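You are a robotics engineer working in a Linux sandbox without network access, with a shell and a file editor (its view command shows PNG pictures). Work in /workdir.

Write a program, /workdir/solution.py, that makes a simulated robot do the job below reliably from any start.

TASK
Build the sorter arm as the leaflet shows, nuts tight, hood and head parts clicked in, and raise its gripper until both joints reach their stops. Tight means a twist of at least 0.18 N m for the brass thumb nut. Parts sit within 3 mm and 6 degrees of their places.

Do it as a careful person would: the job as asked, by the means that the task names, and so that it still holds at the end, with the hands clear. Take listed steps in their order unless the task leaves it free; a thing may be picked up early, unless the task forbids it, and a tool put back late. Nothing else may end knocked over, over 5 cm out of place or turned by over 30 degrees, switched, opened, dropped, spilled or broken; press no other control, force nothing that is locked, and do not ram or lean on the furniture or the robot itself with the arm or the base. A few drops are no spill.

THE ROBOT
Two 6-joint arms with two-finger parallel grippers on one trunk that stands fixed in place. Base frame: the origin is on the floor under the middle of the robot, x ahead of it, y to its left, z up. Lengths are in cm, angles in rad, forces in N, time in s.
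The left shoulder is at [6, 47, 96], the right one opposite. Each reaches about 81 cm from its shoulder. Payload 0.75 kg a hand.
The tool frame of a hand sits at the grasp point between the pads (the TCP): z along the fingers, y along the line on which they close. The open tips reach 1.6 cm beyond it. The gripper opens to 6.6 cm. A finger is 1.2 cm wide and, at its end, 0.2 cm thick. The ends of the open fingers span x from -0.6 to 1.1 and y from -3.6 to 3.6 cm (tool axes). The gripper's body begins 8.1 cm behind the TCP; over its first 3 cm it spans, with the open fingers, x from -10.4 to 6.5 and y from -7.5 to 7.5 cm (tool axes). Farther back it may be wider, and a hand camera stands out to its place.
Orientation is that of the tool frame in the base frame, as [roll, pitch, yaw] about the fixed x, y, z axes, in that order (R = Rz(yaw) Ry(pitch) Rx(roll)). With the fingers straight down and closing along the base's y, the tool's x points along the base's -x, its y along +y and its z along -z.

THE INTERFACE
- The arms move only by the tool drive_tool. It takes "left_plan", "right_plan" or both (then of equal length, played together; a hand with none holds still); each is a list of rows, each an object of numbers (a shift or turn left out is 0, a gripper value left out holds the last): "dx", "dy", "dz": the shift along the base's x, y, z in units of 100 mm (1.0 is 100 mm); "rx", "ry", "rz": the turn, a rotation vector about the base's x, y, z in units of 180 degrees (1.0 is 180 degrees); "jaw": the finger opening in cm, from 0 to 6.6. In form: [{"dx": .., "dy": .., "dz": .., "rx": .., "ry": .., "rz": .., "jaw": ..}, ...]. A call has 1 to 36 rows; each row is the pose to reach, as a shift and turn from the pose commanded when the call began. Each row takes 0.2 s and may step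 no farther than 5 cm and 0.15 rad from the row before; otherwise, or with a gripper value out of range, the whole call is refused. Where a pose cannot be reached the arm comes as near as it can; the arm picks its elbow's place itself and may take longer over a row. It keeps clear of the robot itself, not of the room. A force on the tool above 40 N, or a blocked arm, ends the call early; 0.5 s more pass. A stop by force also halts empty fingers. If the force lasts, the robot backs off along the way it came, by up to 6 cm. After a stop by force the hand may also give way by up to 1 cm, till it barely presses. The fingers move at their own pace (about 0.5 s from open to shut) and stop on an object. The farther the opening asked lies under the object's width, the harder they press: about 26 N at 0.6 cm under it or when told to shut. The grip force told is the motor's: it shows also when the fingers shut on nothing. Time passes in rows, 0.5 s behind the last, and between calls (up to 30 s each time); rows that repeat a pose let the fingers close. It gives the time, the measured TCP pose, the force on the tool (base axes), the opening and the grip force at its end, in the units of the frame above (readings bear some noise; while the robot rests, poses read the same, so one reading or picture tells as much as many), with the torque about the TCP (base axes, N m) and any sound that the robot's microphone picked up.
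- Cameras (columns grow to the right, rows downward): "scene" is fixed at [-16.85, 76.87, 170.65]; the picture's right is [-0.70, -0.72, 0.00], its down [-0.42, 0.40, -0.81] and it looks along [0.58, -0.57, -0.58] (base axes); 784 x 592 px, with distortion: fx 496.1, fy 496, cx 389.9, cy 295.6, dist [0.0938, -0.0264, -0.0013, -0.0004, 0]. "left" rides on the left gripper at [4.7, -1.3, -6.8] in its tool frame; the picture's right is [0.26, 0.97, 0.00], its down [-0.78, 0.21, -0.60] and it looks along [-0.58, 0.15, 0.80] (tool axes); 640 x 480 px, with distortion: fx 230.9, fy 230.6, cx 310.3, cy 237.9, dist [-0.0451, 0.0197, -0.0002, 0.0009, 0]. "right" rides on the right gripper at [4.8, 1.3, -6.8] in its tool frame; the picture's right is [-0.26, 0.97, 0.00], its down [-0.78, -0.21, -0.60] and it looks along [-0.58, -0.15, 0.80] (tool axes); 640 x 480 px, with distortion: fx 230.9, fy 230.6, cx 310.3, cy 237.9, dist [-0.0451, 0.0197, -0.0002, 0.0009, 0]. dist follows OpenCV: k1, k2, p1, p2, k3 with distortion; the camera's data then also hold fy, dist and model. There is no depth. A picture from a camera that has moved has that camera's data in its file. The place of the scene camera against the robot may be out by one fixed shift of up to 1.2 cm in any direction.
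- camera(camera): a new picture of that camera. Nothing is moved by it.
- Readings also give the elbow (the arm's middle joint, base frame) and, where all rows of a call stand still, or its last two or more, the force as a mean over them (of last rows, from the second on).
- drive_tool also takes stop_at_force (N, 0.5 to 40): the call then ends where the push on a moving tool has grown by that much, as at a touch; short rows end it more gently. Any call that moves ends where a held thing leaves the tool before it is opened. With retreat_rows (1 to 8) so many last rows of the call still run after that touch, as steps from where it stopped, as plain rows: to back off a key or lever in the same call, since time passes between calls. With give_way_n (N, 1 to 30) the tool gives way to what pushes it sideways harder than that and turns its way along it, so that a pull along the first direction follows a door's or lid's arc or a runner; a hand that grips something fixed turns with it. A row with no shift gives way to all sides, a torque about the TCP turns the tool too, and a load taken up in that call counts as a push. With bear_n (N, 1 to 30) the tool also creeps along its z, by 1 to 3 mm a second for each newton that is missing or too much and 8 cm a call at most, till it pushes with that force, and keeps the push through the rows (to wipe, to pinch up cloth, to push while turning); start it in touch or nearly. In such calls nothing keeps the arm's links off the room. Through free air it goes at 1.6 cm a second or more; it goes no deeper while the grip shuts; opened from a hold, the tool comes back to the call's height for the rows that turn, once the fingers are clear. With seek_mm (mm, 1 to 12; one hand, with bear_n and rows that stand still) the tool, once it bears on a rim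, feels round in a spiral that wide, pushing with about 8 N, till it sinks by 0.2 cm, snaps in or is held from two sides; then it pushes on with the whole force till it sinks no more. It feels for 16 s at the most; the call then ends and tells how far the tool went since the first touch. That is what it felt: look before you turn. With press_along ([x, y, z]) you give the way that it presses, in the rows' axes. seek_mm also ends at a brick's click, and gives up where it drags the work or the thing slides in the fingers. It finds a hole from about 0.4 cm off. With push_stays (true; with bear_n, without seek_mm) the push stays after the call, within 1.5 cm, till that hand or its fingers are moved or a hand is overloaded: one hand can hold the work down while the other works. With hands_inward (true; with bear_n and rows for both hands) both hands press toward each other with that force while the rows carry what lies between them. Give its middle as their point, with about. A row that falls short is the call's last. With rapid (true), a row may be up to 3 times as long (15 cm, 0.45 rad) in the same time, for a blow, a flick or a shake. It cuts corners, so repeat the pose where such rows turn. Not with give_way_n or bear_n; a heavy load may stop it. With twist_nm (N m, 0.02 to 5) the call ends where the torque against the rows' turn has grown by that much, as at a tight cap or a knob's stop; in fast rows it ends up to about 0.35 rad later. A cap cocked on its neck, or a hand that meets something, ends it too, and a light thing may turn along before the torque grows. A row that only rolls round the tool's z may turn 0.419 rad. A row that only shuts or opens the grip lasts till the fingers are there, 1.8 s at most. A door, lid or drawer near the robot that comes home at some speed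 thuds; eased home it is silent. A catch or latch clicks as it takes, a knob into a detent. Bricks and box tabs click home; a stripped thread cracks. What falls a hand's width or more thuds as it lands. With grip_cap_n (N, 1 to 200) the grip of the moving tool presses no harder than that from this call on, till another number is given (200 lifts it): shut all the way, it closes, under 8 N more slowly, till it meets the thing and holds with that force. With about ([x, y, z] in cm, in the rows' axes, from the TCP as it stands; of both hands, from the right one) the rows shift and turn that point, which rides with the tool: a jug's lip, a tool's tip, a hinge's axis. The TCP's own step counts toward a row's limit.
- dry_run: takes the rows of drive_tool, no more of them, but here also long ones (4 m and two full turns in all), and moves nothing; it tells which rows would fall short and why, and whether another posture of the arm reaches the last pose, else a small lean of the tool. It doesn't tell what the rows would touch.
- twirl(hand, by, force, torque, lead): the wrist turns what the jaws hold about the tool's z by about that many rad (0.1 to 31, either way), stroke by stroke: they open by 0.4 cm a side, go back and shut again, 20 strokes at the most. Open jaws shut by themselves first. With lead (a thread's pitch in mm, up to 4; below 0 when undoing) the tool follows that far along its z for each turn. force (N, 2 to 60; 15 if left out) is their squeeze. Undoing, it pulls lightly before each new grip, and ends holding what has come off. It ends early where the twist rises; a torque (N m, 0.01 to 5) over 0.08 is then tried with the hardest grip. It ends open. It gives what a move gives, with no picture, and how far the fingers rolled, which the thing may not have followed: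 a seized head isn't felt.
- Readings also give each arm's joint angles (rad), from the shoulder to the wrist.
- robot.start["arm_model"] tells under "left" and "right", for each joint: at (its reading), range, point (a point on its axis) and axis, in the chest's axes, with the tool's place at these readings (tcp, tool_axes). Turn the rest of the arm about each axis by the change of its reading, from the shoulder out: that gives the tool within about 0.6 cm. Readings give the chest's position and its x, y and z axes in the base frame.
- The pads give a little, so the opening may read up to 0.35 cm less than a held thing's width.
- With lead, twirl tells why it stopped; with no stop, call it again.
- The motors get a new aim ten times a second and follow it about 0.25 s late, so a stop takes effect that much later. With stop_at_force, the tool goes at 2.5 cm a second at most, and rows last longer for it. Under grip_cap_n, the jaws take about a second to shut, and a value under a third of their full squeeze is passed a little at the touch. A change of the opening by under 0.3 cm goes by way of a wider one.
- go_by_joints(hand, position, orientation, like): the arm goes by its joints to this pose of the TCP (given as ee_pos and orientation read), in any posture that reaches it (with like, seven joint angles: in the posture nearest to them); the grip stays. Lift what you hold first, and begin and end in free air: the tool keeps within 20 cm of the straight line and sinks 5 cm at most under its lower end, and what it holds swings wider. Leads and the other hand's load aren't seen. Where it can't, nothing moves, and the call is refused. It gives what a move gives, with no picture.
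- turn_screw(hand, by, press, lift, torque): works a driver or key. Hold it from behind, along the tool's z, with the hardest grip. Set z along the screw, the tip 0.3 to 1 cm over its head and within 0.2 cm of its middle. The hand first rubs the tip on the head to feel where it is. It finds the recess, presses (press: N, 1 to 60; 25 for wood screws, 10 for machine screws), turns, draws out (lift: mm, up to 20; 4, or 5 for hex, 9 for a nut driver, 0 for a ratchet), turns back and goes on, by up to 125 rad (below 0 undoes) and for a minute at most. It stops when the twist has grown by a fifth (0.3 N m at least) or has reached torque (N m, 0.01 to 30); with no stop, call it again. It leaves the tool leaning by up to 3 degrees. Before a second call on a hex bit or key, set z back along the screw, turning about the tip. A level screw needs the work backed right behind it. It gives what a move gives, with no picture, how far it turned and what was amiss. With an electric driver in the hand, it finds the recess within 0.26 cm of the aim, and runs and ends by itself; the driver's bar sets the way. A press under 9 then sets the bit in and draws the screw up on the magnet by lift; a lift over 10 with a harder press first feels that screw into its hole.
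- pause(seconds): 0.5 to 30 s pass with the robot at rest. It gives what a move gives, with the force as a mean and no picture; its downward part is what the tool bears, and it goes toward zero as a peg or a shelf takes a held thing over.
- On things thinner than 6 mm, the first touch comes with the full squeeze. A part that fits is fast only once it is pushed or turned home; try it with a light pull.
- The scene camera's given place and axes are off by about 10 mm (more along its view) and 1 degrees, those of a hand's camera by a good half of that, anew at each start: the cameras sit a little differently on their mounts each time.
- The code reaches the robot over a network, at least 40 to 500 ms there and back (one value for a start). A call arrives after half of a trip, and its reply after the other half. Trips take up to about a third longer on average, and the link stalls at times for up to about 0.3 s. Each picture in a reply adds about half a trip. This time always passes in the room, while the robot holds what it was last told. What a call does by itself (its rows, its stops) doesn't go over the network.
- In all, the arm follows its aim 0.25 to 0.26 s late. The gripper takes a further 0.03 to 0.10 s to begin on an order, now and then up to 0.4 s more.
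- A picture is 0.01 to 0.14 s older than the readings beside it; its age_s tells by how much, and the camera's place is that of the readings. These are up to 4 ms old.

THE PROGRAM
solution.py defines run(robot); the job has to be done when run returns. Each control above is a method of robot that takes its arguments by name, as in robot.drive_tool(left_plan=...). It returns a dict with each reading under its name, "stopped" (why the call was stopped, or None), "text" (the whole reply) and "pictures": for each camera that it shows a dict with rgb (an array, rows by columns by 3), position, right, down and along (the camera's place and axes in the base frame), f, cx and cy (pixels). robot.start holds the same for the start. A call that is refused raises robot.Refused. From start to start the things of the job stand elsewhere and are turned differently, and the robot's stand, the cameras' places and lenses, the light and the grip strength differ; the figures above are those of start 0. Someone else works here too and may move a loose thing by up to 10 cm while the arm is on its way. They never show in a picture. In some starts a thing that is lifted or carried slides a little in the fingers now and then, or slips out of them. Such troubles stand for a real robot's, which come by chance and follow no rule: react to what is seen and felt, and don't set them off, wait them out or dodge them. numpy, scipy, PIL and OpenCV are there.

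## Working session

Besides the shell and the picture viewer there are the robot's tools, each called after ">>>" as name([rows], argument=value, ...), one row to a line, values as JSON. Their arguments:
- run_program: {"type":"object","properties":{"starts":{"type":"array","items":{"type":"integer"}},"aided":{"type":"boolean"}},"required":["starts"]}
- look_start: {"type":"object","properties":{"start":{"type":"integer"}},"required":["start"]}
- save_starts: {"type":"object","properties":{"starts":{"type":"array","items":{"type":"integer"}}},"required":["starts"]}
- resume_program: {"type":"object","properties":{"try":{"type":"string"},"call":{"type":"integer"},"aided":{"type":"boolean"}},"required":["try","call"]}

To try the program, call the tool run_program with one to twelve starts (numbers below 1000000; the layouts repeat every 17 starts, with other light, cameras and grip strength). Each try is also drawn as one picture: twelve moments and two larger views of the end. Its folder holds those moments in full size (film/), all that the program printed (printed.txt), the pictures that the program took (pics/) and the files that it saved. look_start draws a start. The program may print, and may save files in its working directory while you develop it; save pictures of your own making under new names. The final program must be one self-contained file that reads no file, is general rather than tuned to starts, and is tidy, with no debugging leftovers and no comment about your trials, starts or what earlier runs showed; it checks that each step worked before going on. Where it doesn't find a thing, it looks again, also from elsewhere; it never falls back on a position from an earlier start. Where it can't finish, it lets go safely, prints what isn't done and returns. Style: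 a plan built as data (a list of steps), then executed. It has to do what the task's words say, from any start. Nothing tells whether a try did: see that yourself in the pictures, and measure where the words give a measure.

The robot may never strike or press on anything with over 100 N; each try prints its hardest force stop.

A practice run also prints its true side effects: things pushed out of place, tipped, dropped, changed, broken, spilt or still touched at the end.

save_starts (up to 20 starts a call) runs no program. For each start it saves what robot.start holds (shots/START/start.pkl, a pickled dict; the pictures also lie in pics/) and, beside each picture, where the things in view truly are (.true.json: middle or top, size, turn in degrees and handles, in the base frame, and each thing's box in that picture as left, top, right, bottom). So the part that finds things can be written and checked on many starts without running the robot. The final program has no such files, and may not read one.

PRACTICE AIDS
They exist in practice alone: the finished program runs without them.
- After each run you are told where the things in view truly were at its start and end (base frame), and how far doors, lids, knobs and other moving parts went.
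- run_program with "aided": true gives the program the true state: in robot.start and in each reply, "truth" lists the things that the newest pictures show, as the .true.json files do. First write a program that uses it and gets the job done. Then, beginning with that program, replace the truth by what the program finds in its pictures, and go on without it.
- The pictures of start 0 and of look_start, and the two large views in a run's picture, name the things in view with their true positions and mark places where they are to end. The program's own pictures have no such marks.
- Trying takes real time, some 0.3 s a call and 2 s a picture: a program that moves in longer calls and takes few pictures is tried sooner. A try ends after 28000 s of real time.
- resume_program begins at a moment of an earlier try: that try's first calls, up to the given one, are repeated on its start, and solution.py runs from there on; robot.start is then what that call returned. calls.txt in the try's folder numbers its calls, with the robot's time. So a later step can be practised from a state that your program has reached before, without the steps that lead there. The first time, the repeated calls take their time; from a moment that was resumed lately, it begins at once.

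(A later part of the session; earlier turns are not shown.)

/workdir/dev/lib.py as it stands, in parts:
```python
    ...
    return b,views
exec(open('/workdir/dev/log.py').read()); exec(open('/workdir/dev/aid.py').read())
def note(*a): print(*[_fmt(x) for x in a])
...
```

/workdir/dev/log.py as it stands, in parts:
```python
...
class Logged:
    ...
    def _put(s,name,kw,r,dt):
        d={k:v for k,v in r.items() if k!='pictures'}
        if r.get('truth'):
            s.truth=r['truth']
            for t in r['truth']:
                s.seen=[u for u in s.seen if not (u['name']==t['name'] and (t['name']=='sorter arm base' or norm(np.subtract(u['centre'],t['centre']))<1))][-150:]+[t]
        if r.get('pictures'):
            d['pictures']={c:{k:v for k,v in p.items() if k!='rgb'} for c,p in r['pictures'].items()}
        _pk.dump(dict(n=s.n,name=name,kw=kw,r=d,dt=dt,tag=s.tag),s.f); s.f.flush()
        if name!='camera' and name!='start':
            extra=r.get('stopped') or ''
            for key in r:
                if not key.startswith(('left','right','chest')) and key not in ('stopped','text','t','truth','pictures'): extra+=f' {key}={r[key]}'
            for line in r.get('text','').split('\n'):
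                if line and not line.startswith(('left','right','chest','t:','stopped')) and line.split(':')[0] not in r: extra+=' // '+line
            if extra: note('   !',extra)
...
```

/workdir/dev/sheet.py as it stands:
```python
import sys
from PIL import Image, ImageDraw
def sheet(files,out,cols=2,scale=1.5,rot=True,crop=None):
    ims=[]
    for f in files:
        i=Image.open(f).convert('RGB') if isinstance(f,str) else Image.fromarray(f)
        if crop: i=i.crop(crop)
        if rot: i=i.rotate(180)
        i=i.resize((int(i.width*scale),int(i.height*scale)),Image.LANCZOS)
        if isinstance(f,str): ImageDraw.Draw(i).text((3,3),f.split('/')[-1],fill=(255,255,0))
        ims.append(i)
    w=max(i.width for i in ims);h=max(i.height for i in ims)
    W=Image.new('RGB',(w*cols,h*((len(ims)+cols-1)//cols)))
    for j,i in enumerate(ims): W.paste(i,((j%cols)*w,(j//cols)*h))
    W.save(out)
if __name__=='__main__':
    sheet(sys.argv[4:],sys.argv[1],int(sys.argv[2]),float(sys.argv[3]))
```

```bash
cd /workdir; ls runs/013_start16; grep -n "MARK" runs/013_start16/notes.txt | tr '\n' ';'; echo; sed -n '/MARK 8 step/,$p' runs/013_start16/notes.txt | cut -c1-330
```

```text
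calls.txt
ck
film
film.png
fits.pkl
log.pkl
notes.txt
pics
printed.txt
solution.py
1:4 MARK 1 step;3:20 MARK 2 step;15:53 MARK 2 held;19:67 MARK 2 in;21:70 MARK 3 step;26:81 MARK 3 held;30:90 MARK 3 in;32:93 MARK 4 step;37:105 MARK 4 held;41:114 MARK 4 in;43:117 MARK 5 step;48:127 MARK 5 held;52:136 MARK 5 in;54:139 MARK 6 step;59:150 MARK 6 held;63:161 MARK 6 in;65:164 MARK 7 step;70:173 MARK 7 held;74:181 MARK 7 in;76:184 MARK 8 step;82:198 MARK 8 held;85:204 MARK 8 aligned;87:207 MARK 8 on;100:217 MARK 9 step;105:226 MARK 9 held;108:230 MARK 9 aligned;110:233 MARK 9 on;114:237 MARK 10 step;119:249 MARK 10 held;125:263 MARK 10 in;127:266 MARK 11 step;132:277 MARK 11 held;135:284 MARK 11 aligned;146:298 MARK 12 step;157:308 MARK 12 held;163:313 MARK 12 aligned;176:325 MARK 13 step;188:336 MARK 13 held;199:346 MARK 13 aligned;212:358 MARK 14 step;224:369 MARK 14 held;231:375 MARK 14 aligned;244:387 MARK 15 step;
184 MARK 8 step
184 thumb nut left 90/0 0.01 
191  at [-2.5 -0.9 -0.8|-0.2 -0.1 0.3]
195  at [-1.6 -0.3 -0.3|0.1 -0.2 0.1]
196  gap -0.16
198  held 0.70 [-1.3 0.4 1.7|-0.3 -0.5 0.1] -0.16
198 MARK 8 held
200   see 0.39 0.57 [-0.7 0.4 20.9|0.5 0.2 0.2] T[-1.0 0.8 23.5|t0 0.0] F1
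204   see 0.46 0.62 [1.4 -0.5 12.6|0.5 -0.1 -0.4] T[1.0 0.8 15.5|t0 -1.0] F1
204 MARK 8 aligned
207   touch 0.36 0.71 [0.3 -2.7 2.7|-1.0 -0.1 0.4] T[0.0 -0.2 5.5|t0 1.0] F12
207 MARK 8 on
208    !  fingers rolled=12.497 strokes=5
208 twirled 3.87 [6.1 4.9 14.9|0.3 69.8 -134.7] [-1.2 0.6 4.3|0.9 1.5 5.7]
209  done 0.71 [0.6 -1.6 1.3|0.0 0.1 0.3] T[0.0 -0.2 3.5|t0 2.0]
210    !  fingers rolled=12.497 strokes=5
210 twirled 3.87 [6.2 4.9 14.8|0.1 70.2 -129.1] [-1.0 -0.2 5.7|1.2 1.2 11.4]
211  done 0.72 [0.7 -1.0 0.1|0.1 0.0 0.3] T[0.0 -0.2 1.5|t0 -3.0]
212    !  fingers rolled=12.497 strokes=5
212 twirled 3.87 [6.1 5.0 14.7|0.1 70.6 -123.7] [0.5 0.9 6.4|1.3 1.3 17.0]
213  done 0.64 [0.7 -0.3 -1.1|0.1 -0.0 0.2] T[1.0 -0.2 -0.5|t0 -5.0]
214    ! the twist at the wrist rose to the torque asked for fingers rolled=4.119 strokes=4
214 twirled 5.80 [6.1 5.1 14.6|0.3 71.4 16.8] [4.4 -1.7 6.0|3.1 -1.2 157.4]
215  done 0.73 [0.5 1.1 -2.1|-0.0 -0.1 0.1] T[1.0 -0.2 -0.5|t0 1.0]
217 MARK 9 step
217 thumb nut left -90/0 0.01 
223  at [-1.2 0.4 -0.8|0.0 0.1 0.1]
224  gap -0.11
226  held 0.73 [-0.4 0.3 0.6|-0.9 0.9 -0.0] -0.11
226 MARK 9 held
228   see 0.71 0.66 [-1.2 0.2 20.7|0.2 0.1 0.1] T[0.0 -1.8 23.5|t1 0.0] F1
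230   see 0.71 0.68 [0.4 -0.4 12.6|-0.4 0.3 0.3] T[1.0 -1.8 15.5|t0 1.0] F1
230 MARK 9 aligned
233   touch 0.70 0.58 [-0.0 -1.0 4.2|-0.6 0.5 0.5] T[1.0 -2.8 6.5|t1 1.0] F15
233 MARK 9 on
234    ! the twist at the wrist rose to the torque asked for fingers rolled=2.967 strokes=3
234 twirled 5.95 [7.9 2.3 19.3|1.2 57.6 -68.7] [-1.4 -2.5 -2.6|-1.0 -0.2 -117.6]
235  done 0.80 [1.5 -0.7 4.0|-0.1 0.0 0.2] T[1.0 0.2 5.5|t0 -5.0]
237 MARK 10 step
237 servo board right 90/20 0.79 
246  at [-1.3 0.6 -1.2|0.1 0.2 0.1]
247  gap -0.10
249  held 0.51 [0.6 -0.1 1.2|0.3 -2.9 -0.4] -0.10
249 MARK 10 held
252   see 0.69 0.56 [0.5 -4.9 19.8|-1.3 0.0 0.0] T[0.1 -4.0 20.0|t1 0.0] F1
254   see 0.63 0.62 [-0.3 0.1 8.9|-0.0 0.0 -0.0] T[0.1 1.0 9.0|t0 0.0] F1
256   touch 0.60 0.60 [-1.1 0.7 5.0|0.0 -0.0 0.2] T[-0.9 1.0 5.0|t0 0.0] F8
260   see 0.70 0.61 [-1.3 1.5 12.5|0.6 0.3 -0.2] T[-0.9 2.0 12.0|t0 0.0] F1
263   touch 0.70 0.54 [0.1 0.5 -0.0|0.1 -0.0 -0.1] T[0.1 1.0 0.0|t0 0.0] F8
263 MARK 10 in
266  done 0.82 [0.5 0.3 0.1|0.0 0.1 -0.1] T[0.1 1.0 0.0|t0 0.0]
266 MARK 11 step
266 hood right 180/30 4.77 
274  at [-0.7 0.9 1.7|0.0 0.0 0.3]
275  gap -0.09
277  held 0.98 [0.3 -0.1 0.4|0.3 0.4 -0.4] -0.09
277 MARK 11 held
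280   see 0.64 0.50 [5.2 0.3 36.7|-0.1 -1.0 0.1] T[4.1 0.8 38.2|t6 0.0] F1
284   see 0.62 0.44 [-1.0 -0.1 30.4|0.0 -0.2 -0.2] T[-1.9 -0.2 32.2|t6 0.0] F2
284 MARK 11 aligned
286   touch 0.64 0.55 [1.4 -0.7 16.5|0.0 -3.0 -1.0] T[0.1 -0.2 16.2|t7 -1.0] F1
288   touch 0.64 0.73 [-0.2 -0.2 0.4|-0.1 -1.2 0.1] T[-0.9 -0.2 1.2|t6 0.0] F7
290   touch 0.57 0.73 [-0.4 0.5 -0.6|-0.7 0.1 -0.0] T[-0.9 0.8 -0.8|t5 0.0] F16
292   touch 0.57 0.65 [-0.4 1.3 -1.2|-1.0 0.0 -0.0] T[-0.9 1.8 -0.8|t3 0.0] F21
293    ! stopped in row 3 (right hand): the force on the tool passed its limit at 44 N (the readings are from after the stop); the commanded pose is now the measured one heard=snap stops so far=1, the hardest at 44 N stopped in row 3 (right hand)=the force on the tool passed its limit at 44 N (the readings are from after the sto
294   touch 0.55 0.56 [-0.1 2.0 -1.8|-0.6 -0.2 -0.1] T[0.1 1.8 -1.8|t1 0.0] F1
295    !  stops so far=1, the hardest at 44 N
296    !  stops so far=1, the hardest at 44 N
297    !  stops so far=1, the hardest at 44 N
298  done 0.66 [0.0 -0.1 0.9|0.0 0.1 -0.8] T[0.1 0.0 2.0|t0 0.0]
298 MARK 12 step
298 wrist servo right 180/6 1.30 
299    !  stops so far=1, the hardest at 44 N
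301    !  stops so far=1, the hardest at 44 N
303    !  stops so far=1, the hardest at 44 N
304    !  stops so far=1, the hardest at 44 N
305  at [-0.1 0.2 1.1|-0.1 0.3 0.1]
306    !  stops so far=1, the hardest at 44 N
306  gap -0.14
307    !  stops so far=1, the hardest at 44 N
308  held 0.88 [-0.1 -0.1 0.4|-0.2 -0.6 -0.0] -0.14
308 MARK 12 held
309    !  stops so far=1, the hardest at 44 N
310   see 0.94 0.74 [-0.2 1.3 23.6|-0.0 -0.1 0.6] T[0.0 1.0 23.0|t1 1.0] F1
311    !  stops so far=1, the hardest at 44 N
312    !  stops so far=1, the hardest at 44 N
313   see 0.80 0.70 [-0.1 -0.1 12.6|-0.6 0.2 -0.1] T[0.0 0.0 12.0|t2 0.0] F1
313 MARK 12 aligned
314    !  heard=snap stops so far=1, the hardest at 44 N
315   touch 0.73 0.38 [1.1 -0.2 0.0|-0.2 -2.1 -0.1] T[0.0 0.0 0.0|t0 0.0] F8
316    !  stops so far=1, the hardest at 44 N
317   touch 0.81 0.51 [0.9 -0.0 -0.0|-0.0 -2.5 -0.7] T[0.0 0.0 0.0|t0 0.0] F7
318    !  stops so far=1, the hardest at 44 N
319   touch 0.80 0.56 [0.6 0.1 -0.0|0.3 -1.7 -0.6] T[0.0 0.0 0.0|t0 0.0] F11
320    !  stops so far=1, the hardest at 44 N
321   touch 0.83 0.51 [0.4 0.4 -0.2|0.9 -0.9 -0.5] T[0.0 0.0 0.0|t0 0.0] F17
322    !  stops so far=1, the hardest at 44 N
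323    !  stops so far=1, the hardest at 44 N
324    !  stops so far=1, the hardest at 44 N
325  done 0.74 [0.0 0.1 0.5|-0.1 -0.1 -0.3] T[0.0 0.0 0.0|t0 0.0]
325 MARK 13 step
325 wrist camera right 180/0 0.14 
326    !  stops so far=1, the hardest at 44 N
328    !  stops so far=1, the hardest at 44 N
330    !  stops so far=1, the hardest at 44 N
331    !  stops so far=1, the hardest at 44 N
332    !  stops so far=1, the hardest at 44 N
333  at [-1.5 1.9 -1.8|-0.2 -0.0 -0.4]
334    !  stops so far=1, the hardest at 44 N
334  gap -0.08
335    !  stops so far=1, the hardest at 44 N
336  held 0.83 [-0.2 -0.1 -0.1|0.1 -0.3 0.5] -0.08
336 MARK 13 held
337    !  stops so far=1, the hardest at 44 N
338   see 0.86 0.58 [1.8 2.8 21.8|1.1 -0.8 0.1] T[-4.1 2.0 21.0|t1 -180.0] F1
339    !  stops so far=1, the hardest at 44 N
340    !  stops so far=1, the hardest at 44 N
341    !  stops so far=1, the hardest at 44 N
342   see 0.85 0.56 [-0.0 -0.8 13.0|-0.6 1.6 -0.0] T[-5.1 -1.0 12.0|t1 -180.0] F0
343    !  stops so far=1, the hardest at 44 N
344    !  stops so far=1, the hardest at 44 N
345    !  stops so far=1, the hardest at 44 N
346   see 0.89 0.58 [-0.5 -1.0 12.3|-0.1 -0.0 -0.0] T[-6.1 -1.0 11.0|t1 -180.0] F2
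346 MARK 13 aligned
347    !  heard=snap stops so far=1, the hardest at 44 N
348   touch 0.88 0.65 [1.2 0.4 1.7|0.2 -3.6 -0.1] T[-6.1 0.0 0.0|t0 -179.0] F12
349    !  stops so far=1, the hardest at 44 N
350   touch 0.87 0.63 [0.9 0.4 1.7|0.2 -2.7 0.0] T[-6.1 0.0 0.0|t0 -179.0] F6
351    !  stops so far=1, the hardest at 44 N
352   touch 0.88 0.68 [0.8 0.4 1.5|0.4 -3.2 -0.4] T[-6.1 0.0 0.0|t0 -179.0] F13
353    !  stops so far=1, the hardest at 44 N
354   touch 0.87 0.61 [0.6 0.4 0.8|0.3 -2.3 -0.5] T[-6.1 0.0 0.0|t0 -179.0] F18
355    !  stops so far=1, the hardest at 44 N
356    !  stops so far=1, the hardest at 44 N
357    !  stops so far=1, the hardest at 44 N
358  done 0.67 [-0.5 0.4 1.0|-0.0 -0.1 0.1] T[-6.1 0.0 0.0|t0 -179.0]
358 MARK 14 step
358 claw right -0/0 0.80 
359    !  stops so far=1, the hardest at 44 N
361    !  stops so far=1, the hardest at 44 N
363    !  stops so far=1, the hardest at 44 N
364    !  stops so far=1, the hardest at 44 N
365    !  stops so far=1, the hardest at 44 N
366  at [-0.4 -0.3 0.1|-0.4 0.0 -0.2]
367    !  stops so far=1, the hardest at 44 N
367  gap -0.02
368    !  stops so far=1, the hardest at 44 N
369  held 1.00 [0.1 0.0 0.2|1.0 -0.5 0.3] -0.02
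369 MARK 14 held
370    !  stops so far=1, the hardest at 44 N
371   see 0.70 0.99 [0.1 -1.9 19.1|0.2 -0.5 -0.2] T[-1.3 -1.0 19.0|t2 0.0] F-0
372    !  stops so far=1, the hardest at 44 N
373    !  stops so far=1, the hardest at 44 N
374    !  stops so far=1, the hardest at 44 N
375   see 0.70 1.00 [-0.6 1.8 16.7|-0.1 0.2 -0.2] T[-2.3 3.0 16.0|t1 0.0] F1
375 MARK 14 aligned
376    !  heard=snap stops so far=1, the hardest at 44 N
377   touch 0.70 0.89 [0.1 -0.0 0.5|-0.2 1.1 -0.2] T[-1.3 0.0 0.0|t1 0.0] F10
378    !  stops so far=1, the hardest at 44 N
379   touch 0.70 0.85 [0.1 0.0 0.5|0.3 1.1 -0.2] T[-1.3 0.0 0.0|t0 0.0] F14
380    !  stops so far=1, the hardest at 44 N
381   touch 0.70 0.88 [0.1 0.0 0.6|0.5 1.1 -0.2] T[-1.3 0.0 0.0|t0 0.0] F22
382    !  stops so far=1, the hardest at 44 N
383   touch 0.69 0.86 [0.0 0.0 0.4|0.6 1.2 -0.2] T[-1.3 0.0 0.0|t0 0.0] F30
384    !  heard=pop stops so far=1, the hardest at 44 N
385    !  stops so far=1, the hardest at 44 N
386    !  stops so far=1, the hardest at 44 N
387  done 0.78 [0.5 -0.0 2.5|0.0 0.0 -0.7] T[-1.3 0.0 1.0|t0 0.0]
387 MARK 15 step
```

View /workdir/start0/pics/000_scene.png

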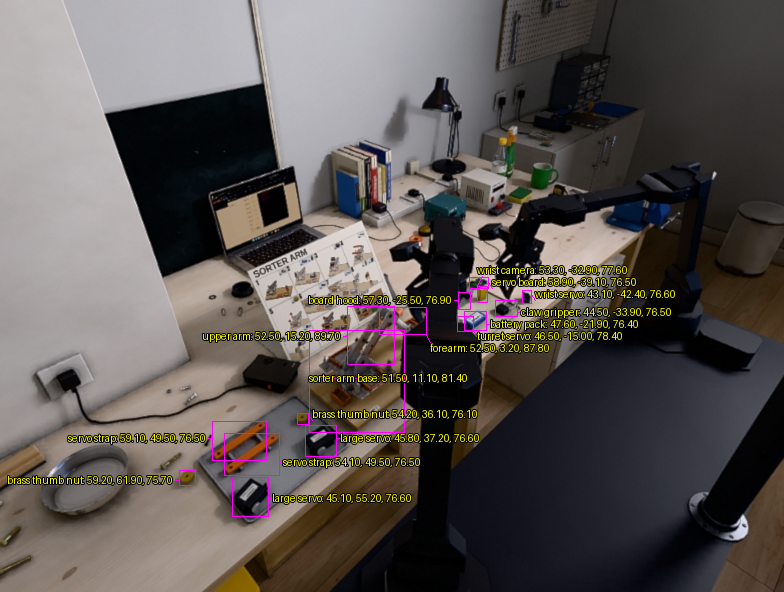

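```bash
cd /workdir; python - <<'E'
from dev.ed import sub
sub('dev/log.py',"if not key.startswith(('left','right','chest')) and key","if not key.startswith(('left','right','chest','stop')) and key")
E
cat runs/013_start21/notes.txt | grep -v "^[0-9]*    !  stops so far=[0-9]*, the hardest at [0-9]* N$" | cut -c1-250
```

```text
4 MARK 1 step
20 stock 13
20 MARK 2 step
20 turret servo right -0/0 1.33 relay
28  at [-0.4 0.7 -0.3|-0.1 -0.0 -0.0]
29  gap 0.02
31  held 0.79 [0.2 0.1 0.2|-0.1 -0.2 0.1] 0.02
33   see 0.83 0.79 [0.2 -1.9 18.6|0.1 -0.3 -0.3] T[-1.6 -3.0 20.0|t0 0.0] F1
35   see 0.78 0.78 [0.2 -0.5 10.9|-0.1 -0.1 0.3] T[-1.6 -1.0 11.0|t0 -0.0] F1
38   touch 0.76 0.74 [-0.3 0.1 -0.7|0.2 -0.4 0.1] T[-1.6 -0.0 0.0|t0 -0.0] F8
40 turret servo left -90/-15 1.18 
49  at [0.3 -0.5 -0.7|0.1 -0.5 0.3]
50  gap 0.05
52  held 0.68 [0.2 0.0 -1.4|0.2 -0.6 0.1] 0.05
52 MARK 2 held
54   see 0.84 0.73 [0.3 0.2 35.9|-0.2 0.3 0.1] T[0.5 0.0 36.0|t1 0.0] F1
56   see 0.82 0.72 [-0.3 0.7 26.4|0.5 0.3 0.2] T[-0.5 0.0 27.0|t1 0.0] F1
58   touch 0.79 0.66 [-0.7 1.9 16.9|1.3 0.1 -0.1] T[-1.5 1.0 17.0|t1 0.0] F5
62   see 0.87 0.69 [0.0 0.0 24.0|-0.7 -0.0 0.3] T[-0.5 0.0 24.0|t1 1.0] F-1
69   touch 0.89 0.73 [0.9 1.8 0.1|1.7 0.1 -0.3] T[0.5 1.0 0.0|t1 0.0] F10
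69 MARK 2 in
72  done 0.75 [0.4 0.3 0.8|0.0 -0.0 0.5] T[0.5 1.0 0.0|t0 0.0]
72 MARK 3 step
72 battery right 180/6 1.74 
79  at [-0.2 -0.6 0.3|0.2 -0.3 0.0]
80  gap -0.04
82  held 0.98 [-0.2 -0.1 0.5|-1.1 0.1 -0.2] -0.04
82 MARK 3 held
85   see 0.68 0.85 [1.4 -0.8 21.4|-0.7 -0.7 -0.3] T[-0.6 -1.0 23.0|t2 0.0] F-1
89   see 0.69 0.87 [1.0 0.2 14.3|0.1 0.2 -0.2] T[-0.6 0.0 15.0|t1 0.0] F1
93   touch 0.65 0.81 [0.6 -0.0 -1.3|-0.9 -0.1 -0.2] T[-0.6 0.0 0.0|t1 0.0] F10
93 MARK 3 in
95    ! stopped in row 5 (right hand): the held thing left the tool; the commanded pose is now the measured one stopped in row 5 (right hand)=the held thing left the tool; the commanded pose is now the measured one
97  done 0.97 [0.3 0.3 -1.2|-0.0 0.1 -0.1] T[-0.6 0.0 0.0|t0 0.0]
97 MARK 4 step
97 large servo left -90/0 0.65 
105  at [-0.7 -0.3 0.2|0.0 0.1 -0.5]
106  gap -0.07
108  held 0.93 [-0.3 0.0 0.2|-0.2 0.1 0.3] -0.07
108 MARK 4 held
110   see 0.75 0.79 [0.5 -2.6 26.5|-0.2 0.2 0.3] T[-0.5 -3.0 26.5|t1 0.0] F-2
114   see 0.74 0.77 [-0.7 0.4 16.0|0.1 0.3 -0.2] T[-1.5 -0.0 16.5|t1 0.0] F-0
119   touch 0.60 0.62 [0.2 0.3 0.2|1.9 0.7 -0.5] T[0.5 -1.0 0.5|t1 0.0] F8
119 MARK 4 in
121    ! stopped in row 4 (left hand): the held thing left the tool; the commanded pose is now the measured one stopped in row 4 (left hand)=the held thing left the tool; the commanded pose is now the measured one
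123  done 0.90 [-0.1 0.6 0.1|0.4 -0.0 0.2] T[-0.5 -1.0 -0.5|t0 0.0]
123 MARK 5 step
123 large servo left 90/10 0.88 
129  at [-0.4 -0.1 0.9|0.1 -0.3 -0.0]
130  gap -0.07
132  held 0.85 [-0.1 0.0 0.4|-0.1 0.3 0.1] -0.07
132 MARK 5 held
135   see 0.42 0.77 [-0.1 -1.9 25.2|0.1 0.4 0.1] T[-0.5 -1.0 25.5|t1 0.0] F-1
137   see 0.55 0.78 [-0.4 -0.3 18.2|-0.1 0.3 0.0] T[-0.5 0.0 18.5|t1 0.0] F0
142   touch 0.52 0.73 [0.1 1.0 0.0|0.6 0.1 0.2] T[-0.5 2.0 0.5|t1 0.0] F7
142 MARK 5 in
145  done 0.82 [-1.0 0.7 -0.9|0.3 0.1 0.1] T[-0.5 1.0 -0.5|t0 0.0]
145 MARK 6 step
145 strap left -0/0 1.00 
154  at [0.0 -1.7 -1.5|0.1 0.2 -0.0]
155  gap -0.10
157  held 0.88 [-0.2 -0.1 0.4|0.2 0.1 -0.1] -0.10
157 MARK 6 held
159   see 0.65 0.84 [0.8 -0.8 29.7|0.2 0.0 -0.1] T[0.5 -1.2 28.5|t1 0.0] F2
163   see 0.63 0.83 [-0.4 1.1 20.3|0.2 0.1 -0.1] T[-0.5 0.8 19.5|t1 0.0] F2
168   touch 0.60 0.79 [0.7 0.8 0.2|-0.2 -0.2 0.2] T[0.5 0.8 -0.5|t0 0.0] F12
168 MARK 6 in
171  done 0.97 [0.8 0.6 0.2|-0.0 -0.3 -0.1] T[0.5 0.8 -0.5|t0 0.0]
171 MARK 7 step
171 strap left -0/0 1.00 
178  at [0.4 -0.5 -0.4|0.2 0.0 0.1]
179  gap -0.10
181  held 0.88 [0.0 -0.1 0.0|0.0 0.1 -0.2] -0.10
181 MARK 7 held
183   see 0.55 0.86 [0.2 -0.5 27.4|0.4 -0.2 0.3] T[0.5 -0.8 26.5|t0 0.0] F1
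186   see 0.64 0.84 [-0.2 -0.5 18.6|-0.0 -0.3 -0.1] T[-0.5 -0.8 17.5|t0 0.0] F1
191   touch 0.74 0.78 [0.9 0.6 0.8|-0.2 -0.2 -0.1] T[0.5 1.2 -0.5|t0 0.0] F10
191 MARK 7 in
194  done 0.91 [0.9 0.7 0.1|-0.0 -0.2 -0.2] T[0.5 1.2 -0.5|t0 0.0]
194 MARK 8 step
194 thumb nut left -90/0 0.01 
201  at [-0.5 1.0 0.8|0.2 0.0 -0.2]
202  gap -0.19
204  held 0.67 [-0.7 0.2 0.5|-0.1 -2.4 0.1] -0.19
204 MARK 8 held
206   see 0.38 0.65 [0.7 -1.3 23.0|0.4 -0.2 -0.2] T[1.0 -3.2 24.5|t3 4.0] F-0
208   see 0.38 0.69 [0.1 -0.2 11.9|-0.5 0.3 0.2] T[1.0 -2.2 13.5|t3 -5.0] F0
208 MARK 8 aligned
211   touch 0.36 0.75 [-0.1 1.8 4.2|1.7 0.3 0.4] T[0.0 -0.2 5.5|t0 -5.0] F14
211 MARK 8 on
212    !  fingers rolled=12.497 strokes=5
212 twirled 6.58 [5.7 6.4 12.4|-1.1 75.2 -144.4] [0.1 -0.4 1.9|-4.3 0.5 -174.3]
213  done 0.66 [0.7 -0.9 2.6|0.0 -0.0 0.3] T[0.0 -0.2 3.5|t0 3.0]
214    !  fingers rolled=12.497 strokes=5
214 twirled 6.56 [5.7 6.4 12.4|-1.4 74.7 -148.4] [2.3 0.3 1.0|-3.6 0.5 -178.3]
215  done 0.63 [0.6 -1.0 0.3|0.0 -0.0 0.4] T[0.0 -0.2 1.5|t0 1.0]
216    !  fingers rolled=8.395 strokes=8
216 twirled 6.61 [5.9 6.5 12.3|-1.5 73.9 -175.2] [2.1 -6.5 -2.3|2.3 0.5 154.0]
217  done 0.51 [-2.6 -6.5 0.4|-0.1 -0.0 0.6] T[0.2 0.3 0.5|t0 4.0]
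218    ! the grip shut on nothing fingers rolled=0.681 strokes=1
218 twirled 0.01 [5.6 6.5 12.1|-1.8 74.3 34.7] [17.8 5.4 3.3|-0.2 0.8 5.6]
219  done 0.82 [-0.7 -0.3 -0.8|0.3 -0.0 0.8] T[0.2 -0.7 0.5|t0 4.0]
221 MARK 9 step
221 thumb nut left 90/0 0.01 
227  at [0.7 2.4 1.0|-0.4 0.3 -0.1]
228  gap -0.11
230  held 0.59 [1.2 0.5 -1.3|0.1 1.0 -0.1] -0.12
230 MARK 9 held
232   see 0.39 0.66 [1.4 -2.9 21.5|5.8 -1.1 -1.2] T[1.2 2.6 24.5|t11 1.0] F0
236   see 0.38 0.66 [-0.8 -0.2 12.4|0.8 -1.0 -0.2] T[-1.7 7.7 14.5|t6 3.0] F2
238   see 0.36 0.71 [-0.2 0.4 13.0|0.1 -0.7 -0.2] T[-0.7 8.6 15.5|t4 3.0] F1
238 MARK 9 aligned
242   touch 0.41 0.75 [0.4 3.0 -0.5|-5.7 -0.1 -0.1] T[0.3 9.6 1.5|t5 -5.0] F7
242 MARK 9 on
243    ! the grip shut on nothing fingers rolled=0.0 strokes=0
243 twirled 0.01 [7.0 4.3 16.3|0.9 70.6 37.1] [10.6 -0.3 -3.1|-12.9 4.3 -178.8]
244  done None [0.0 6.0 -0.2|-6.0 0.1 -0.1] T[0.2 115.7 0.5|t0 4.0]
246 MARK 10 step
246 servo board right 180/-10 2.00 relay
253  at [-1.1 -1.8 -0.7|0.1 0.1 -0.1]
254  gap -0.06
256  held 0.84 [-0.6 0.0 -0.0|-0.8 0.5 -1.1] -0.06
258   see 0.78 0.89 [5.1 -4.2 17.7|-0.7 -0.2 -0.3] T[4.3 -4.1 18.0|t1 -1.0] F0
262   see 0.79 0.90 [0.8 0.1 10.7|0.2 0.4 -0.6] T[0.3 -0.0 11.0|t1 -1.0] F1
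265   touch 0.82 0.90 [0.8 -0.8 0.2|0.4 -0.4 -0.2] T[0.3 -0.0 0.0|t2 0.0] F10
267 servo board right 90/20 0.97 
274  at [-0.5 0.9 1.4|-0.2 0.0 0.4]
275  gap -0.10
277  held 0.91 [-0.3 -0.0 0.1|0.5 1.1 -0.7] -0.10
277 MARK 10 held
280   see 0.87 0.92 [-1.4 -1.0 17.7|-1.0 -0.1 0.3] T[-2.0 -0.4 18.0|t1 0.0] F0
284   see 0.85 0.89 [0.0 -1.2 8.0|0.2 -0.3 -0.1] T[0.0 -0.4 8.0|t0 0.0] F1
287   touch 0.81 0.76 [-0.6 0.7 0.5|0.1 -0.1 0.1] T[-0.9 0.6 0.0|t0 0.0] F7
287 MARK 10 in
290  done 0.88 [0.6 0.4 0.1|0.1 0.2 0.2] T[0.1 0.6 0.0|t0 0.0]
290 MARK 11 step
290 hood right 180/30 4.77 
298  at [-0.1 0.6 -0.8|0.3 -0.2 0.0]
299  gap -0.09
301  held 0.87 [-0.1 0.1 0.9|-1.1 0.4 -0.7] -0.09
301 MARK 11 held
303   see 0.48 0.81 [4.5 -0.2 38.0|-1.2 -0.0 -0.6] T[3.0 0.4 39.2|t6 -1.0] F1
305   see 0.42 0.79 [-0.9 0.4 32.1|-0.4 -0.3 0.3] T[-1.0 0.4 32.2|t7 0.0] F1
307   see 0.39 0.79 [0.3 -0.8 30.3|-0.5 -0.3 0.1] T[0.0 -0.6 30.2|t7 0.0] F0
307 MARK 11 aligned
309   touch 0.44 0.72 [-1.3 0.0 16.7|0.1 0.2 -0.0] T[-2.0 0.5 17.2|t8 0.0] F0
311   touch 0.47 0.81 [-0.1 0.1 1.4|0.9 -1.5 -0.2] T[-1.0 0.4 1.2|t8 0.0] F9
313   touch 0.53 0.81 [-0.2 0.6 -0.2|-0.2 -0.0 -0.0] T[-1.0 0.4 0.2|t6 0.0] F15
314    !  heard=snap
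315   touch 0.50 0.80 [0.1 2.0 -1.8|-0.9 -0.3 0.0] T[-0.9 2.4 -1.8|t2 0.0] F22
317   touch 0.58 0.77 [0.1 2.4 -1.9|-0.2 0.0 0.1] T[-0.9 2.4 -1.8|t1 0.0] F29
318    !  heard=pop
321  done 0.84 [1.1 -0.3 0.8|-0.0 0.0 -0.3] T[0.0 -0.4 2.0|t0 0.0]
321 MARK 12 step
321 wrist servo right -0/-3 1.22 
328  at [0.3 -0.5 -0.1|0.0 0.3 0.1]
329  gap -0.09
331  held 0.96 [0.4 -0.1 -0.2|-0.1 -0.8 -0.3] -0.09
331 MARK 12 held
333   see 0.74 0.98 [-1.8 -2.2 22.1|0.0 0.2 0.3] T[-2.8 -1.8 22.0|t2 0.0] F2
337   see 0.73 0.94 [0.4 1.1 13.4|0.2 0.3 0.1] T[-0.8 1.2 14.0|t2 0.0] F1
337 MARK 12 aligned
338    !  heard=snap
339   touch 0.79 0.84 [-0.9 -0.1 0.2|-0.1 1.6 0.2] T[-0.8 0.2 0.0|t2 0.0] F3
341   touch 0.81 0.86 [-0.9 -0.1 0.2|-0.1 1.7 0.2] T[-0.8 0.2 0.0|t2 0.0] F7
343   touch 0.79 0.95 [-0.8 -0.2 0.3|-0.2 1.7 0.2] T[-0.8 0.2 0.0|t2 0.0] F16
345   touch 0.79 0.94 [-1.0 0.0 -0.2|0.2 1.3 0.1] T[-0.8 0.2 0.0|t2 0.0] F20
349  done 0.72 [-1.4 0.1 -1.1|-0.0 0.2 -0.2] T[-0.8 0.2 6.0|t2 0.0]
349 MARK 13 step
349 wrist camera right -0/0 0.20 
356  at [0.8 0.2 -0.3|-0.2 0.0 0.1]
357  gap -0.11
359  held 0.78 [-0.1 0.0 0.2|0.5 -0.1 -0.2] -0.11
359 MARK 13 held
361   see 0.63 0.73 [1.7 -0.7 24.1|-0.5 -0.0 -0.1] T[0.1 0.6 28.0|t1 0.0] F1
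363   see 0.67 0.74 [-0.5 0.6 10.2|-0.2 0.0 -0.4] T[-1.9 1.7 15.0|t0 0.0] F2
363 MARK 13 aligned
365   touch 0.64 0.74 [-0.5 0.4 0.4|-0.2 0.0 -0.6] T[-1.9 0.7 5.0|t1 0.0] F3
366    !  heard=snap
367   touch 0.73 0.77 [-0.9 0.2 -1.1|0.2 0.9 -0.2] T[-1.9 0.7 0.0|t0 1.0] F10
369   touch 0.72 0.78 [-0.9 0.2 -1.2|0.1 0.8 -0.3] T[-1.9 0.7 0.0|t0 1.0] F11
371   touch 0.71 0.74 [-1.0 0.3 -1.3|0.2 0.8 -0.4] T[-1.9 0.7 0.0|t0 1.0] F23
375  done 0.72 [-2.3 -0.8 0.3|-0.1 0.1 0.4] T[-0.9 0.7 6.0|t2 1.0]
375 MARK 14 step
375 claw right -0/0 0.80 
383  at [1.0 -0.7 -0.6|-0.3 0.0 0.3]
384  gap -0.01
386  held 0.87 [-0.4 0.1 0.9|1.1 -0.4 0.1] -0.01
386 MARK 14 held
388   see 0.70 0.85 [-0.9 -2.9 21.9|0.1 -0.1 0.1] T[-3.1 -1.2 22.0|t1 1.0] F0
392   see 0.76 0.92 [1.1 -0.1 13.5|-0.3 -0.3 -0.2] T[-1.1 1.8 13.0|t2 1.0] F0
392 MARK 14 aligned
393    !  heard=snap
394   touch 0.72 0.88 [0.2 0.0 0.2|-0.3 -0.1 0.2] T[-2.1 1.8 0.0|t1 1.0] F7
396   touch 0.74 0.85 [0.2 -0.0 0.3|0.2 0.1 0.2] T[-2.1 1.8 0.0|t1 1.0] F15
398   touch 0.72 0.85 [0.2 -0.0 0.2|0.6 0.2 0.2] T[-2.1 1.8 0.0|t0 1.0] F22
400   touch 0.71 0.83 [0.2 -0.1 0.3|0.6 0.2 0.2] T[-2.1 1.8 0.0|t0 1.0] F29
404  done 0.83 [-0.1 -0.3 4.3|0.1 0.0 -0.1] T[-2.1 1.8 4.0|t1 1.0]
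404 MARK 15 step
```

```bash
cd /workdir; cat runs/013_start24/notes.txt | cut -c1-250; cat dev/lib.py dev/show.py dev/calls.py
```

```text
4 MARK 1 step
20 stock 13
20 MARK 2 step
20 turret servo right -90/0 1.34 relay
28  at [0.2 -0.8 -0.2|-0.1 0.2 0.3]
29  gap 0.62
30 TROUBLE the fingers did not close on it
import sys,pickle,glob,time,json
sys.path.insert(0,'/workdir/dev')
def _load(*names):
    for n in names:
        f=glob.glob(f'/workdir/src/{n}_*.py')[0]
        exec(compile(open(f).read(),f,'exec'),globals())
import os
_load(*[n for n in os.environ.get('MODS','abcdefgh') if glob.glob(f'/workdir/src/{n}_*.py')])
from rd import read_log, rgb as withrgb
from sheet import sheet
from plot import panel, grid
np.set_printoptions(precision=2,suppress=True,linewidth=200)
def campose(p):
    u,_,vt=np.linalg.svd(np.array([p['right'],p['down'],p['along']],float).T); return pose(p['position'],u@vt)
def toolpose(r,side): return pose(r[side+'_ee_pos'],Rotation.from_euler('xyz',r[side+'_orientation']).as_matrix())
def overlay(pic,items,k=3,crop=None,pad=25,size=None,raw=None,turn=True):
    """items: (points in the camera frame, colours)"""
    im=np.clip(pic.rgb if raw is None else raw,0,255).astype('u1')
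    px=[pic.pixels(ideal_of(p)) for p,c in items]
    if crop is None: crop=(0,0,640,480)
    elif isinstance(crop,str):
        a=px[0] if len(px[0]) else np.array([[320,200]]); lo=a.min(0)-pad;hi=a.max(0)+pad
        if size: m=(lo+hi)/2;h=(hi-lo).max()/2;lo=m-h;hi=m+h
        crop=(*lo,*hi)
    if size: k=size/(crop[2]-crop[0])
    M=np.array([[k,0,-k*crop[0]],[0,k,-k*crop[1]]],float)
    im=cv2.warpAffine(im,M,(int(round((crop[2]-crop[0])*k)),int(round((crop[3]-crop[1])*k))),flags=cv2.INTER_CUBIC)
    for a,(p,c) in zip(px,items):
        c=np.broadcast_to(c,(len(a),3))
        for q,cc in zip(a,c): cv2.circle(im,(int((q[0]-crop[0])*k*16),int((q[1]-crop[1])*k*16)),int(16*(1.0 if k<3 else 1.3)),tuple(int(v) for v in cc),-1,cv2.LINE_AA,4)
    return im[::-1,::-1].copy() if turn else im
def fitdots(f):
    if not hasattr(f,'agree') or len(f.agree)!=len(f.outline.points): return (np.zeros((0,3)),(0,0,0))
    return (apply(f.frame,f.outline.points),np.where((f.agree>0.2)[:,None],(0,255,0),np.where((f.outline.telling>0)[:,None],(255,0,255),(0,200,255))))
def label(im,t):
    for i,s in enumerate(t.split('\n')):
        cv2.putText(im,s,(3,13+14*i),0,0.45,(0,0,0),3);cv2.putText(im,s,(3,13+14*i),0,0.45,(255,255,0),1)
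    return im
def bundle(make,par,free,views,iters=6,reaches=None,psig=0.5,verbose=True):
    """views: dicts pic, frame (solid in the camera), others(callable or list), sig; fits the free parameters and all the frames"""
    names=list(free); p0=np.array([par[n] for n in names])
    for it in range(iters):
        reach=(reaches or [4,4,3,3,2,2,2,2,2,2])[it]
        S=Solid(make(par)); dC=[]
        for n in names:
            q=dict(par);q[n]+=1e-3; dC.append((np.concatenate([np.r_[p[1],p[2]] for p in make(q)])-S.corners)/1e-3)
        dC=np.array(dC); K=len(names); A=np.eye(K)/psig**2; b=(p0-np.array([par[n] for n in names]))/psig**2; back=[]; rs=[]
        for v in views:
            pic=v['pic']; o=Outline(pic,S,v['frame'],v.get('others',()),2.5)
            if len(o.points)<10: back.append(None); continue
            off,q=o.measure(pic,v['frame'],reach)
            if 'mask' in v: q=q*v['mask'](o)
            P=apply(v['frame'],o.points); al=(ideal_of(P)*o.normal).sum(1); rate=np.c_[o.normal,-al]*(pic.focal/P[:,2:])
            c=P.mean(0); Jv=np.c_[rate,np.cross(P-c,rate)]; e=S.edges[o.edge]
            dP=dC[:,e[:,0]]*(1-o.share)[:,None]+dC[:,e[:,1]]*o.share[:,None]
            Jp=np.einsum('knj,nj->nk',dP,rate@v['frame'][:3,:3])
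            w=q/(1+(off/(0.4*reach))**2)**2; rs.append(off[q>0.3])
            H=(Jv.T*w)@Jv+np.diag(1/np.array(v.get('sig',[1,1,1,.1,.1,.1]))**2); B=(Jv.T*w)@Jp; g=(Jv.T*w)@off; Hi=np.linalg.inv(H)
            A+=(Jp.T*w)@Jp-B.T@Hi@B; b+=(Jp.T*w)@off-B.T@Hi@g; back.append((Hi,B,g,c))
        d=np.linalg.solve(A,b)
        for n,x in zip(names,d): par[n]+=x
        for v,k in zip(views,back):
            if k is None: continue
            s=k[0]@(k[2]-k[1]@d); v['frame']=nudged(pose(k[3]),s)@pose(-k[3])@v['frame']
        if verbose: print('it',it,'median |r|',np.median(abs(np.concatenate(rs))).round(3),len(np.concatenate(rs)))
    sd=np.sqrt(np.diag(np.linalg.inv(A)))
    print('  '.join(f'{n}={par[n]:.2f}'+(f'(~{s:.2f})' if s>0.03 else '') for n,s in zip(names,sd)))
    return par
def joints(r,side): return np.array(r[side+'_joint angles'])[[0,1,3,4,5,6]]
def chain(side): return Chain([6,47 if side=='left' else -47,96],-1 if side=='left' else 1)
def truebase(r):
    b=[t for t in r['truth'] if t['name']=='sorter arm base'][0]
    return pose([*b['centre'][:2],75.6],rot_z(b['yaw']*DEG))
def shots_of(L):
    """yields (entry, side, picture data, last readings)"""
    last=None
    for e in L:
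        if 'left_finger_gap' in e['r']: last=e['r']
        if e['name']=='camera':
            s=e['kw']['camera']; yield e,s,withrgb(e['r']['pictures'][s]),last
NAMES={'large servo':'large servo','servo strap':'strap','turret servo':'turret servo','servo board':'servo board','battery pack':'battery','brass thumb nut':'thumb nut','board hood':'hood','wrist servo':'wrist servo','wrist camera':'wrist camera','claw gripper':'claw'}
CENTRE={'large servo':(0,.35,1.25),'strap':(0,0,.3),'thumb nut':(0,0,.7),'turret servo':(0,0,3),'wrist servo':(0,0,1.6),'servo board':(0,0,.8),'battery':(0,0,1),'hood':(0,0,1.5),'wrist camera':(.3,0,2.2),'claw':(2.3,0,1.1)}
def truth_parts(things):
    return [(NAMES[t['name']],pose(t['centre'],rot_z(t['yaw']*DEG))@pose(-np.array(CENTRE[NAMES[t['name']]])),t.get('tilt',0)) for t in things if t['name'] in NAMES]
def layout(n):
    lay=pickle.load(open('/workdir/dev/layouts.pkl','rb'))
    if n%17 in lay: return lay[n%17]
    out=[]
    for c in ('scene','left','right'):
        for t in json.load(open(f'/workdir/shots/{n%17}/pics/000_{c}.true.json'))['things']:
            if not any(u['name']==t['name'] and norm(np.subtract(u['centre'],t['centre']))<0.5 for u in out): out.append(t)
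    return out
class Replay:
    def __init__(s,L): s.start=L[0]['r']; s.next=None
    def camera(s,camera): return s.next
def replay_survey(run):
    L=read_log(run); R=Replay(L); b=Bench(R); views=[]; known=False
    for e in L[1:]:
        if e['name']!='camera':
            for a in b.arms: a.take(e['r'])
            continue
        s=e['kw']['camera']; a=b.arms[s=='right']; withrgb(e['r']['pictures'][s]); R.next=e['r']; v=b.look(a)
        if e['tag']=='first':
            a.mount=inv(fit_mount(v).frame); f=(known and b.sight_base(v)) or b.search_base(v); known=known or bool(f)
        else: f=b.sight_base(v)
        v.fit=f; views.append(v)
    return b,views
exec(open('/workdir/dev/log.py').read()); exec(open('/workdir/dev/aid.py').read())
def note(*a): print(*[_fmt(x) for x in a])
def mark(*a): pass
def keep(*a): pass
class Dummy:
    def __init__(s): s.start={}; s.truth=[]; s.seen=[]; s.n=0
def load(run,n=None):
    if n is None: n=max(int(os.path.basename(f)[:-4]) for f in glob.glob(f'/workdir/runs/{run}/ck/*.pkl'))
    _S['robot']=r=Dummy(); return restore(Worker,r,pickle.load(open(f'/workdir/runs/{run}/ck/{n}.pkl','rb')))
@functools.lru_cache(None)
def picfiles(run):
    calls=[e['n'] for e in read_log(run) if e['name']=='camera']
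    files=sorted(glob.glob(f'/workdir/runs/{run}/pics/*.png'),key=lambda f:int(os.path.basename(f).split('_')[0]))
    files=[f for f in files if not os.path.basename(f).startswith('000')]
    return dict(zip(calls[::-1],files[::-1]))
def picdata(run,n):
    f=picfiles(run)[n]
    d=json.load(open(f[:-4]+'.json')); d['rgb']=cv2.imread(f)[...,::-1].copy(); return d
def read_fits(run):
    out=[]
    with open(f'/workdir/runs/{run}/fits.pkl','rb') as f:
        while True:
            try: out.append(pickle.load(f))
            except (EOFError,pickle.UnpicklingError): return out
def offset(run): return 0
def at_look(run,n):
    _S['robot']=r=Dummy(); b=restore(Worker,r,pickle.load(open(f'/workdir/runs/{run}/ck/{n}.look','rb'))); r.n=n
    side=picfiles(run)[n].split('_')[-1][:-4]; arm=b.arms[side=='right']
    return b,View(arm,picdata(run,n),b.tints[side])
from lib import *
# usage: show.py [size] run:n[:tag] ...   (n negative: from the end)
args=sys.argv[1:]; size=int(args.pop(0)) if args[0].isdigit() else 400; ims=[]; run=None
for a in args:
    p=a.split(':')
    if '_' in p[0]: run=p.pop(0).replace('_','_start'); F=read_fits(run)
    n=int(p[0]); mode=p[1] if len(p)>1 else ''
    if n<0: n=sorted({f['n'] for f in F})[n]
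    fs=[f for f in F if f['n']==n]; d=picdata(run,n); pic=Picture(d)
    items=[(f['points'],np.where((f['agree']>0.2)[:,None],(0,255,0),np.where((f['telling']>0)[:,None],(255,0,255),(0,200,255)))) for f in fs[::-1]]
    if mode=='full' or not items: im=overlay(pic,items,crop=(0,0,640,480),size=size,raw=d['rgb'])
    else:
        if 'r' in mode: items=[(items[0][0],items[0][1])]; 
        im=overlay(pic,items,crop='auto',size=size,raw=np.clip(255*(d['rgb']/255.)**0.75,0,255),pad=60 if 'w' in mode else 25)
        if 'r' in mode:
            px=pic.pixels(ideal_of(items[0][0])); pad=60 if 'w' in mode else 25; lo=px.min(0)-pad;hi=px.max(0)+pad;m=(lo+hi)/2;h=(hi-lo).max()/2
            im=overlay(pic,[],crop=(*(m-h),*(m+h)),size=size,raw=np.clip(255*(d['rgb']/255.)**0.75,0,255))
    ims.append(label(im,f"{run[-2:]}:{n} "+' '.join(f"{f['merit']:.2f}" for f in fs)))
sheet(ims,'/workdir/v/a.png',max(1,min(len(ims),1600//size)),1,False)
from lib import *
from lib import _fmt
run=sys.argv[1].replace('_','_start'); side={'l':'left','r':'right'}[sys.argv[2]]; a,b=int(sys.argv[3]),int(sys.argv[4]); last=None
for e in read_log(run):
    r=e['r']
    if side+'_ee_pos' in r:
        T=toolpose(r,side)
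        if a<=e['n']<=b:
            rows=e['kw'].get(side+'_plan',[]); row=rows[-1] if rows else {}
            print(e['n'],e['name'][:5],len(rows),'cmd',_fmt(np.array([row.get(k,0)*s for k,s in zip(('dx','dy','dz','rx','ry','rz'),(10,10,10,np.pi,np.pi,np.pi))])),'got',_fmt(difference(T,last)),'F',np.array(r[side+'_wrist_force']),'g',r[side+'_finger_gap'],{k:v for k,v in e['kw'].items() if 'plan' not in k} or '',r['stopped'] or '')
        last=T
    elif a<=e['n']<=b: print(e['n'],e['name'])
```

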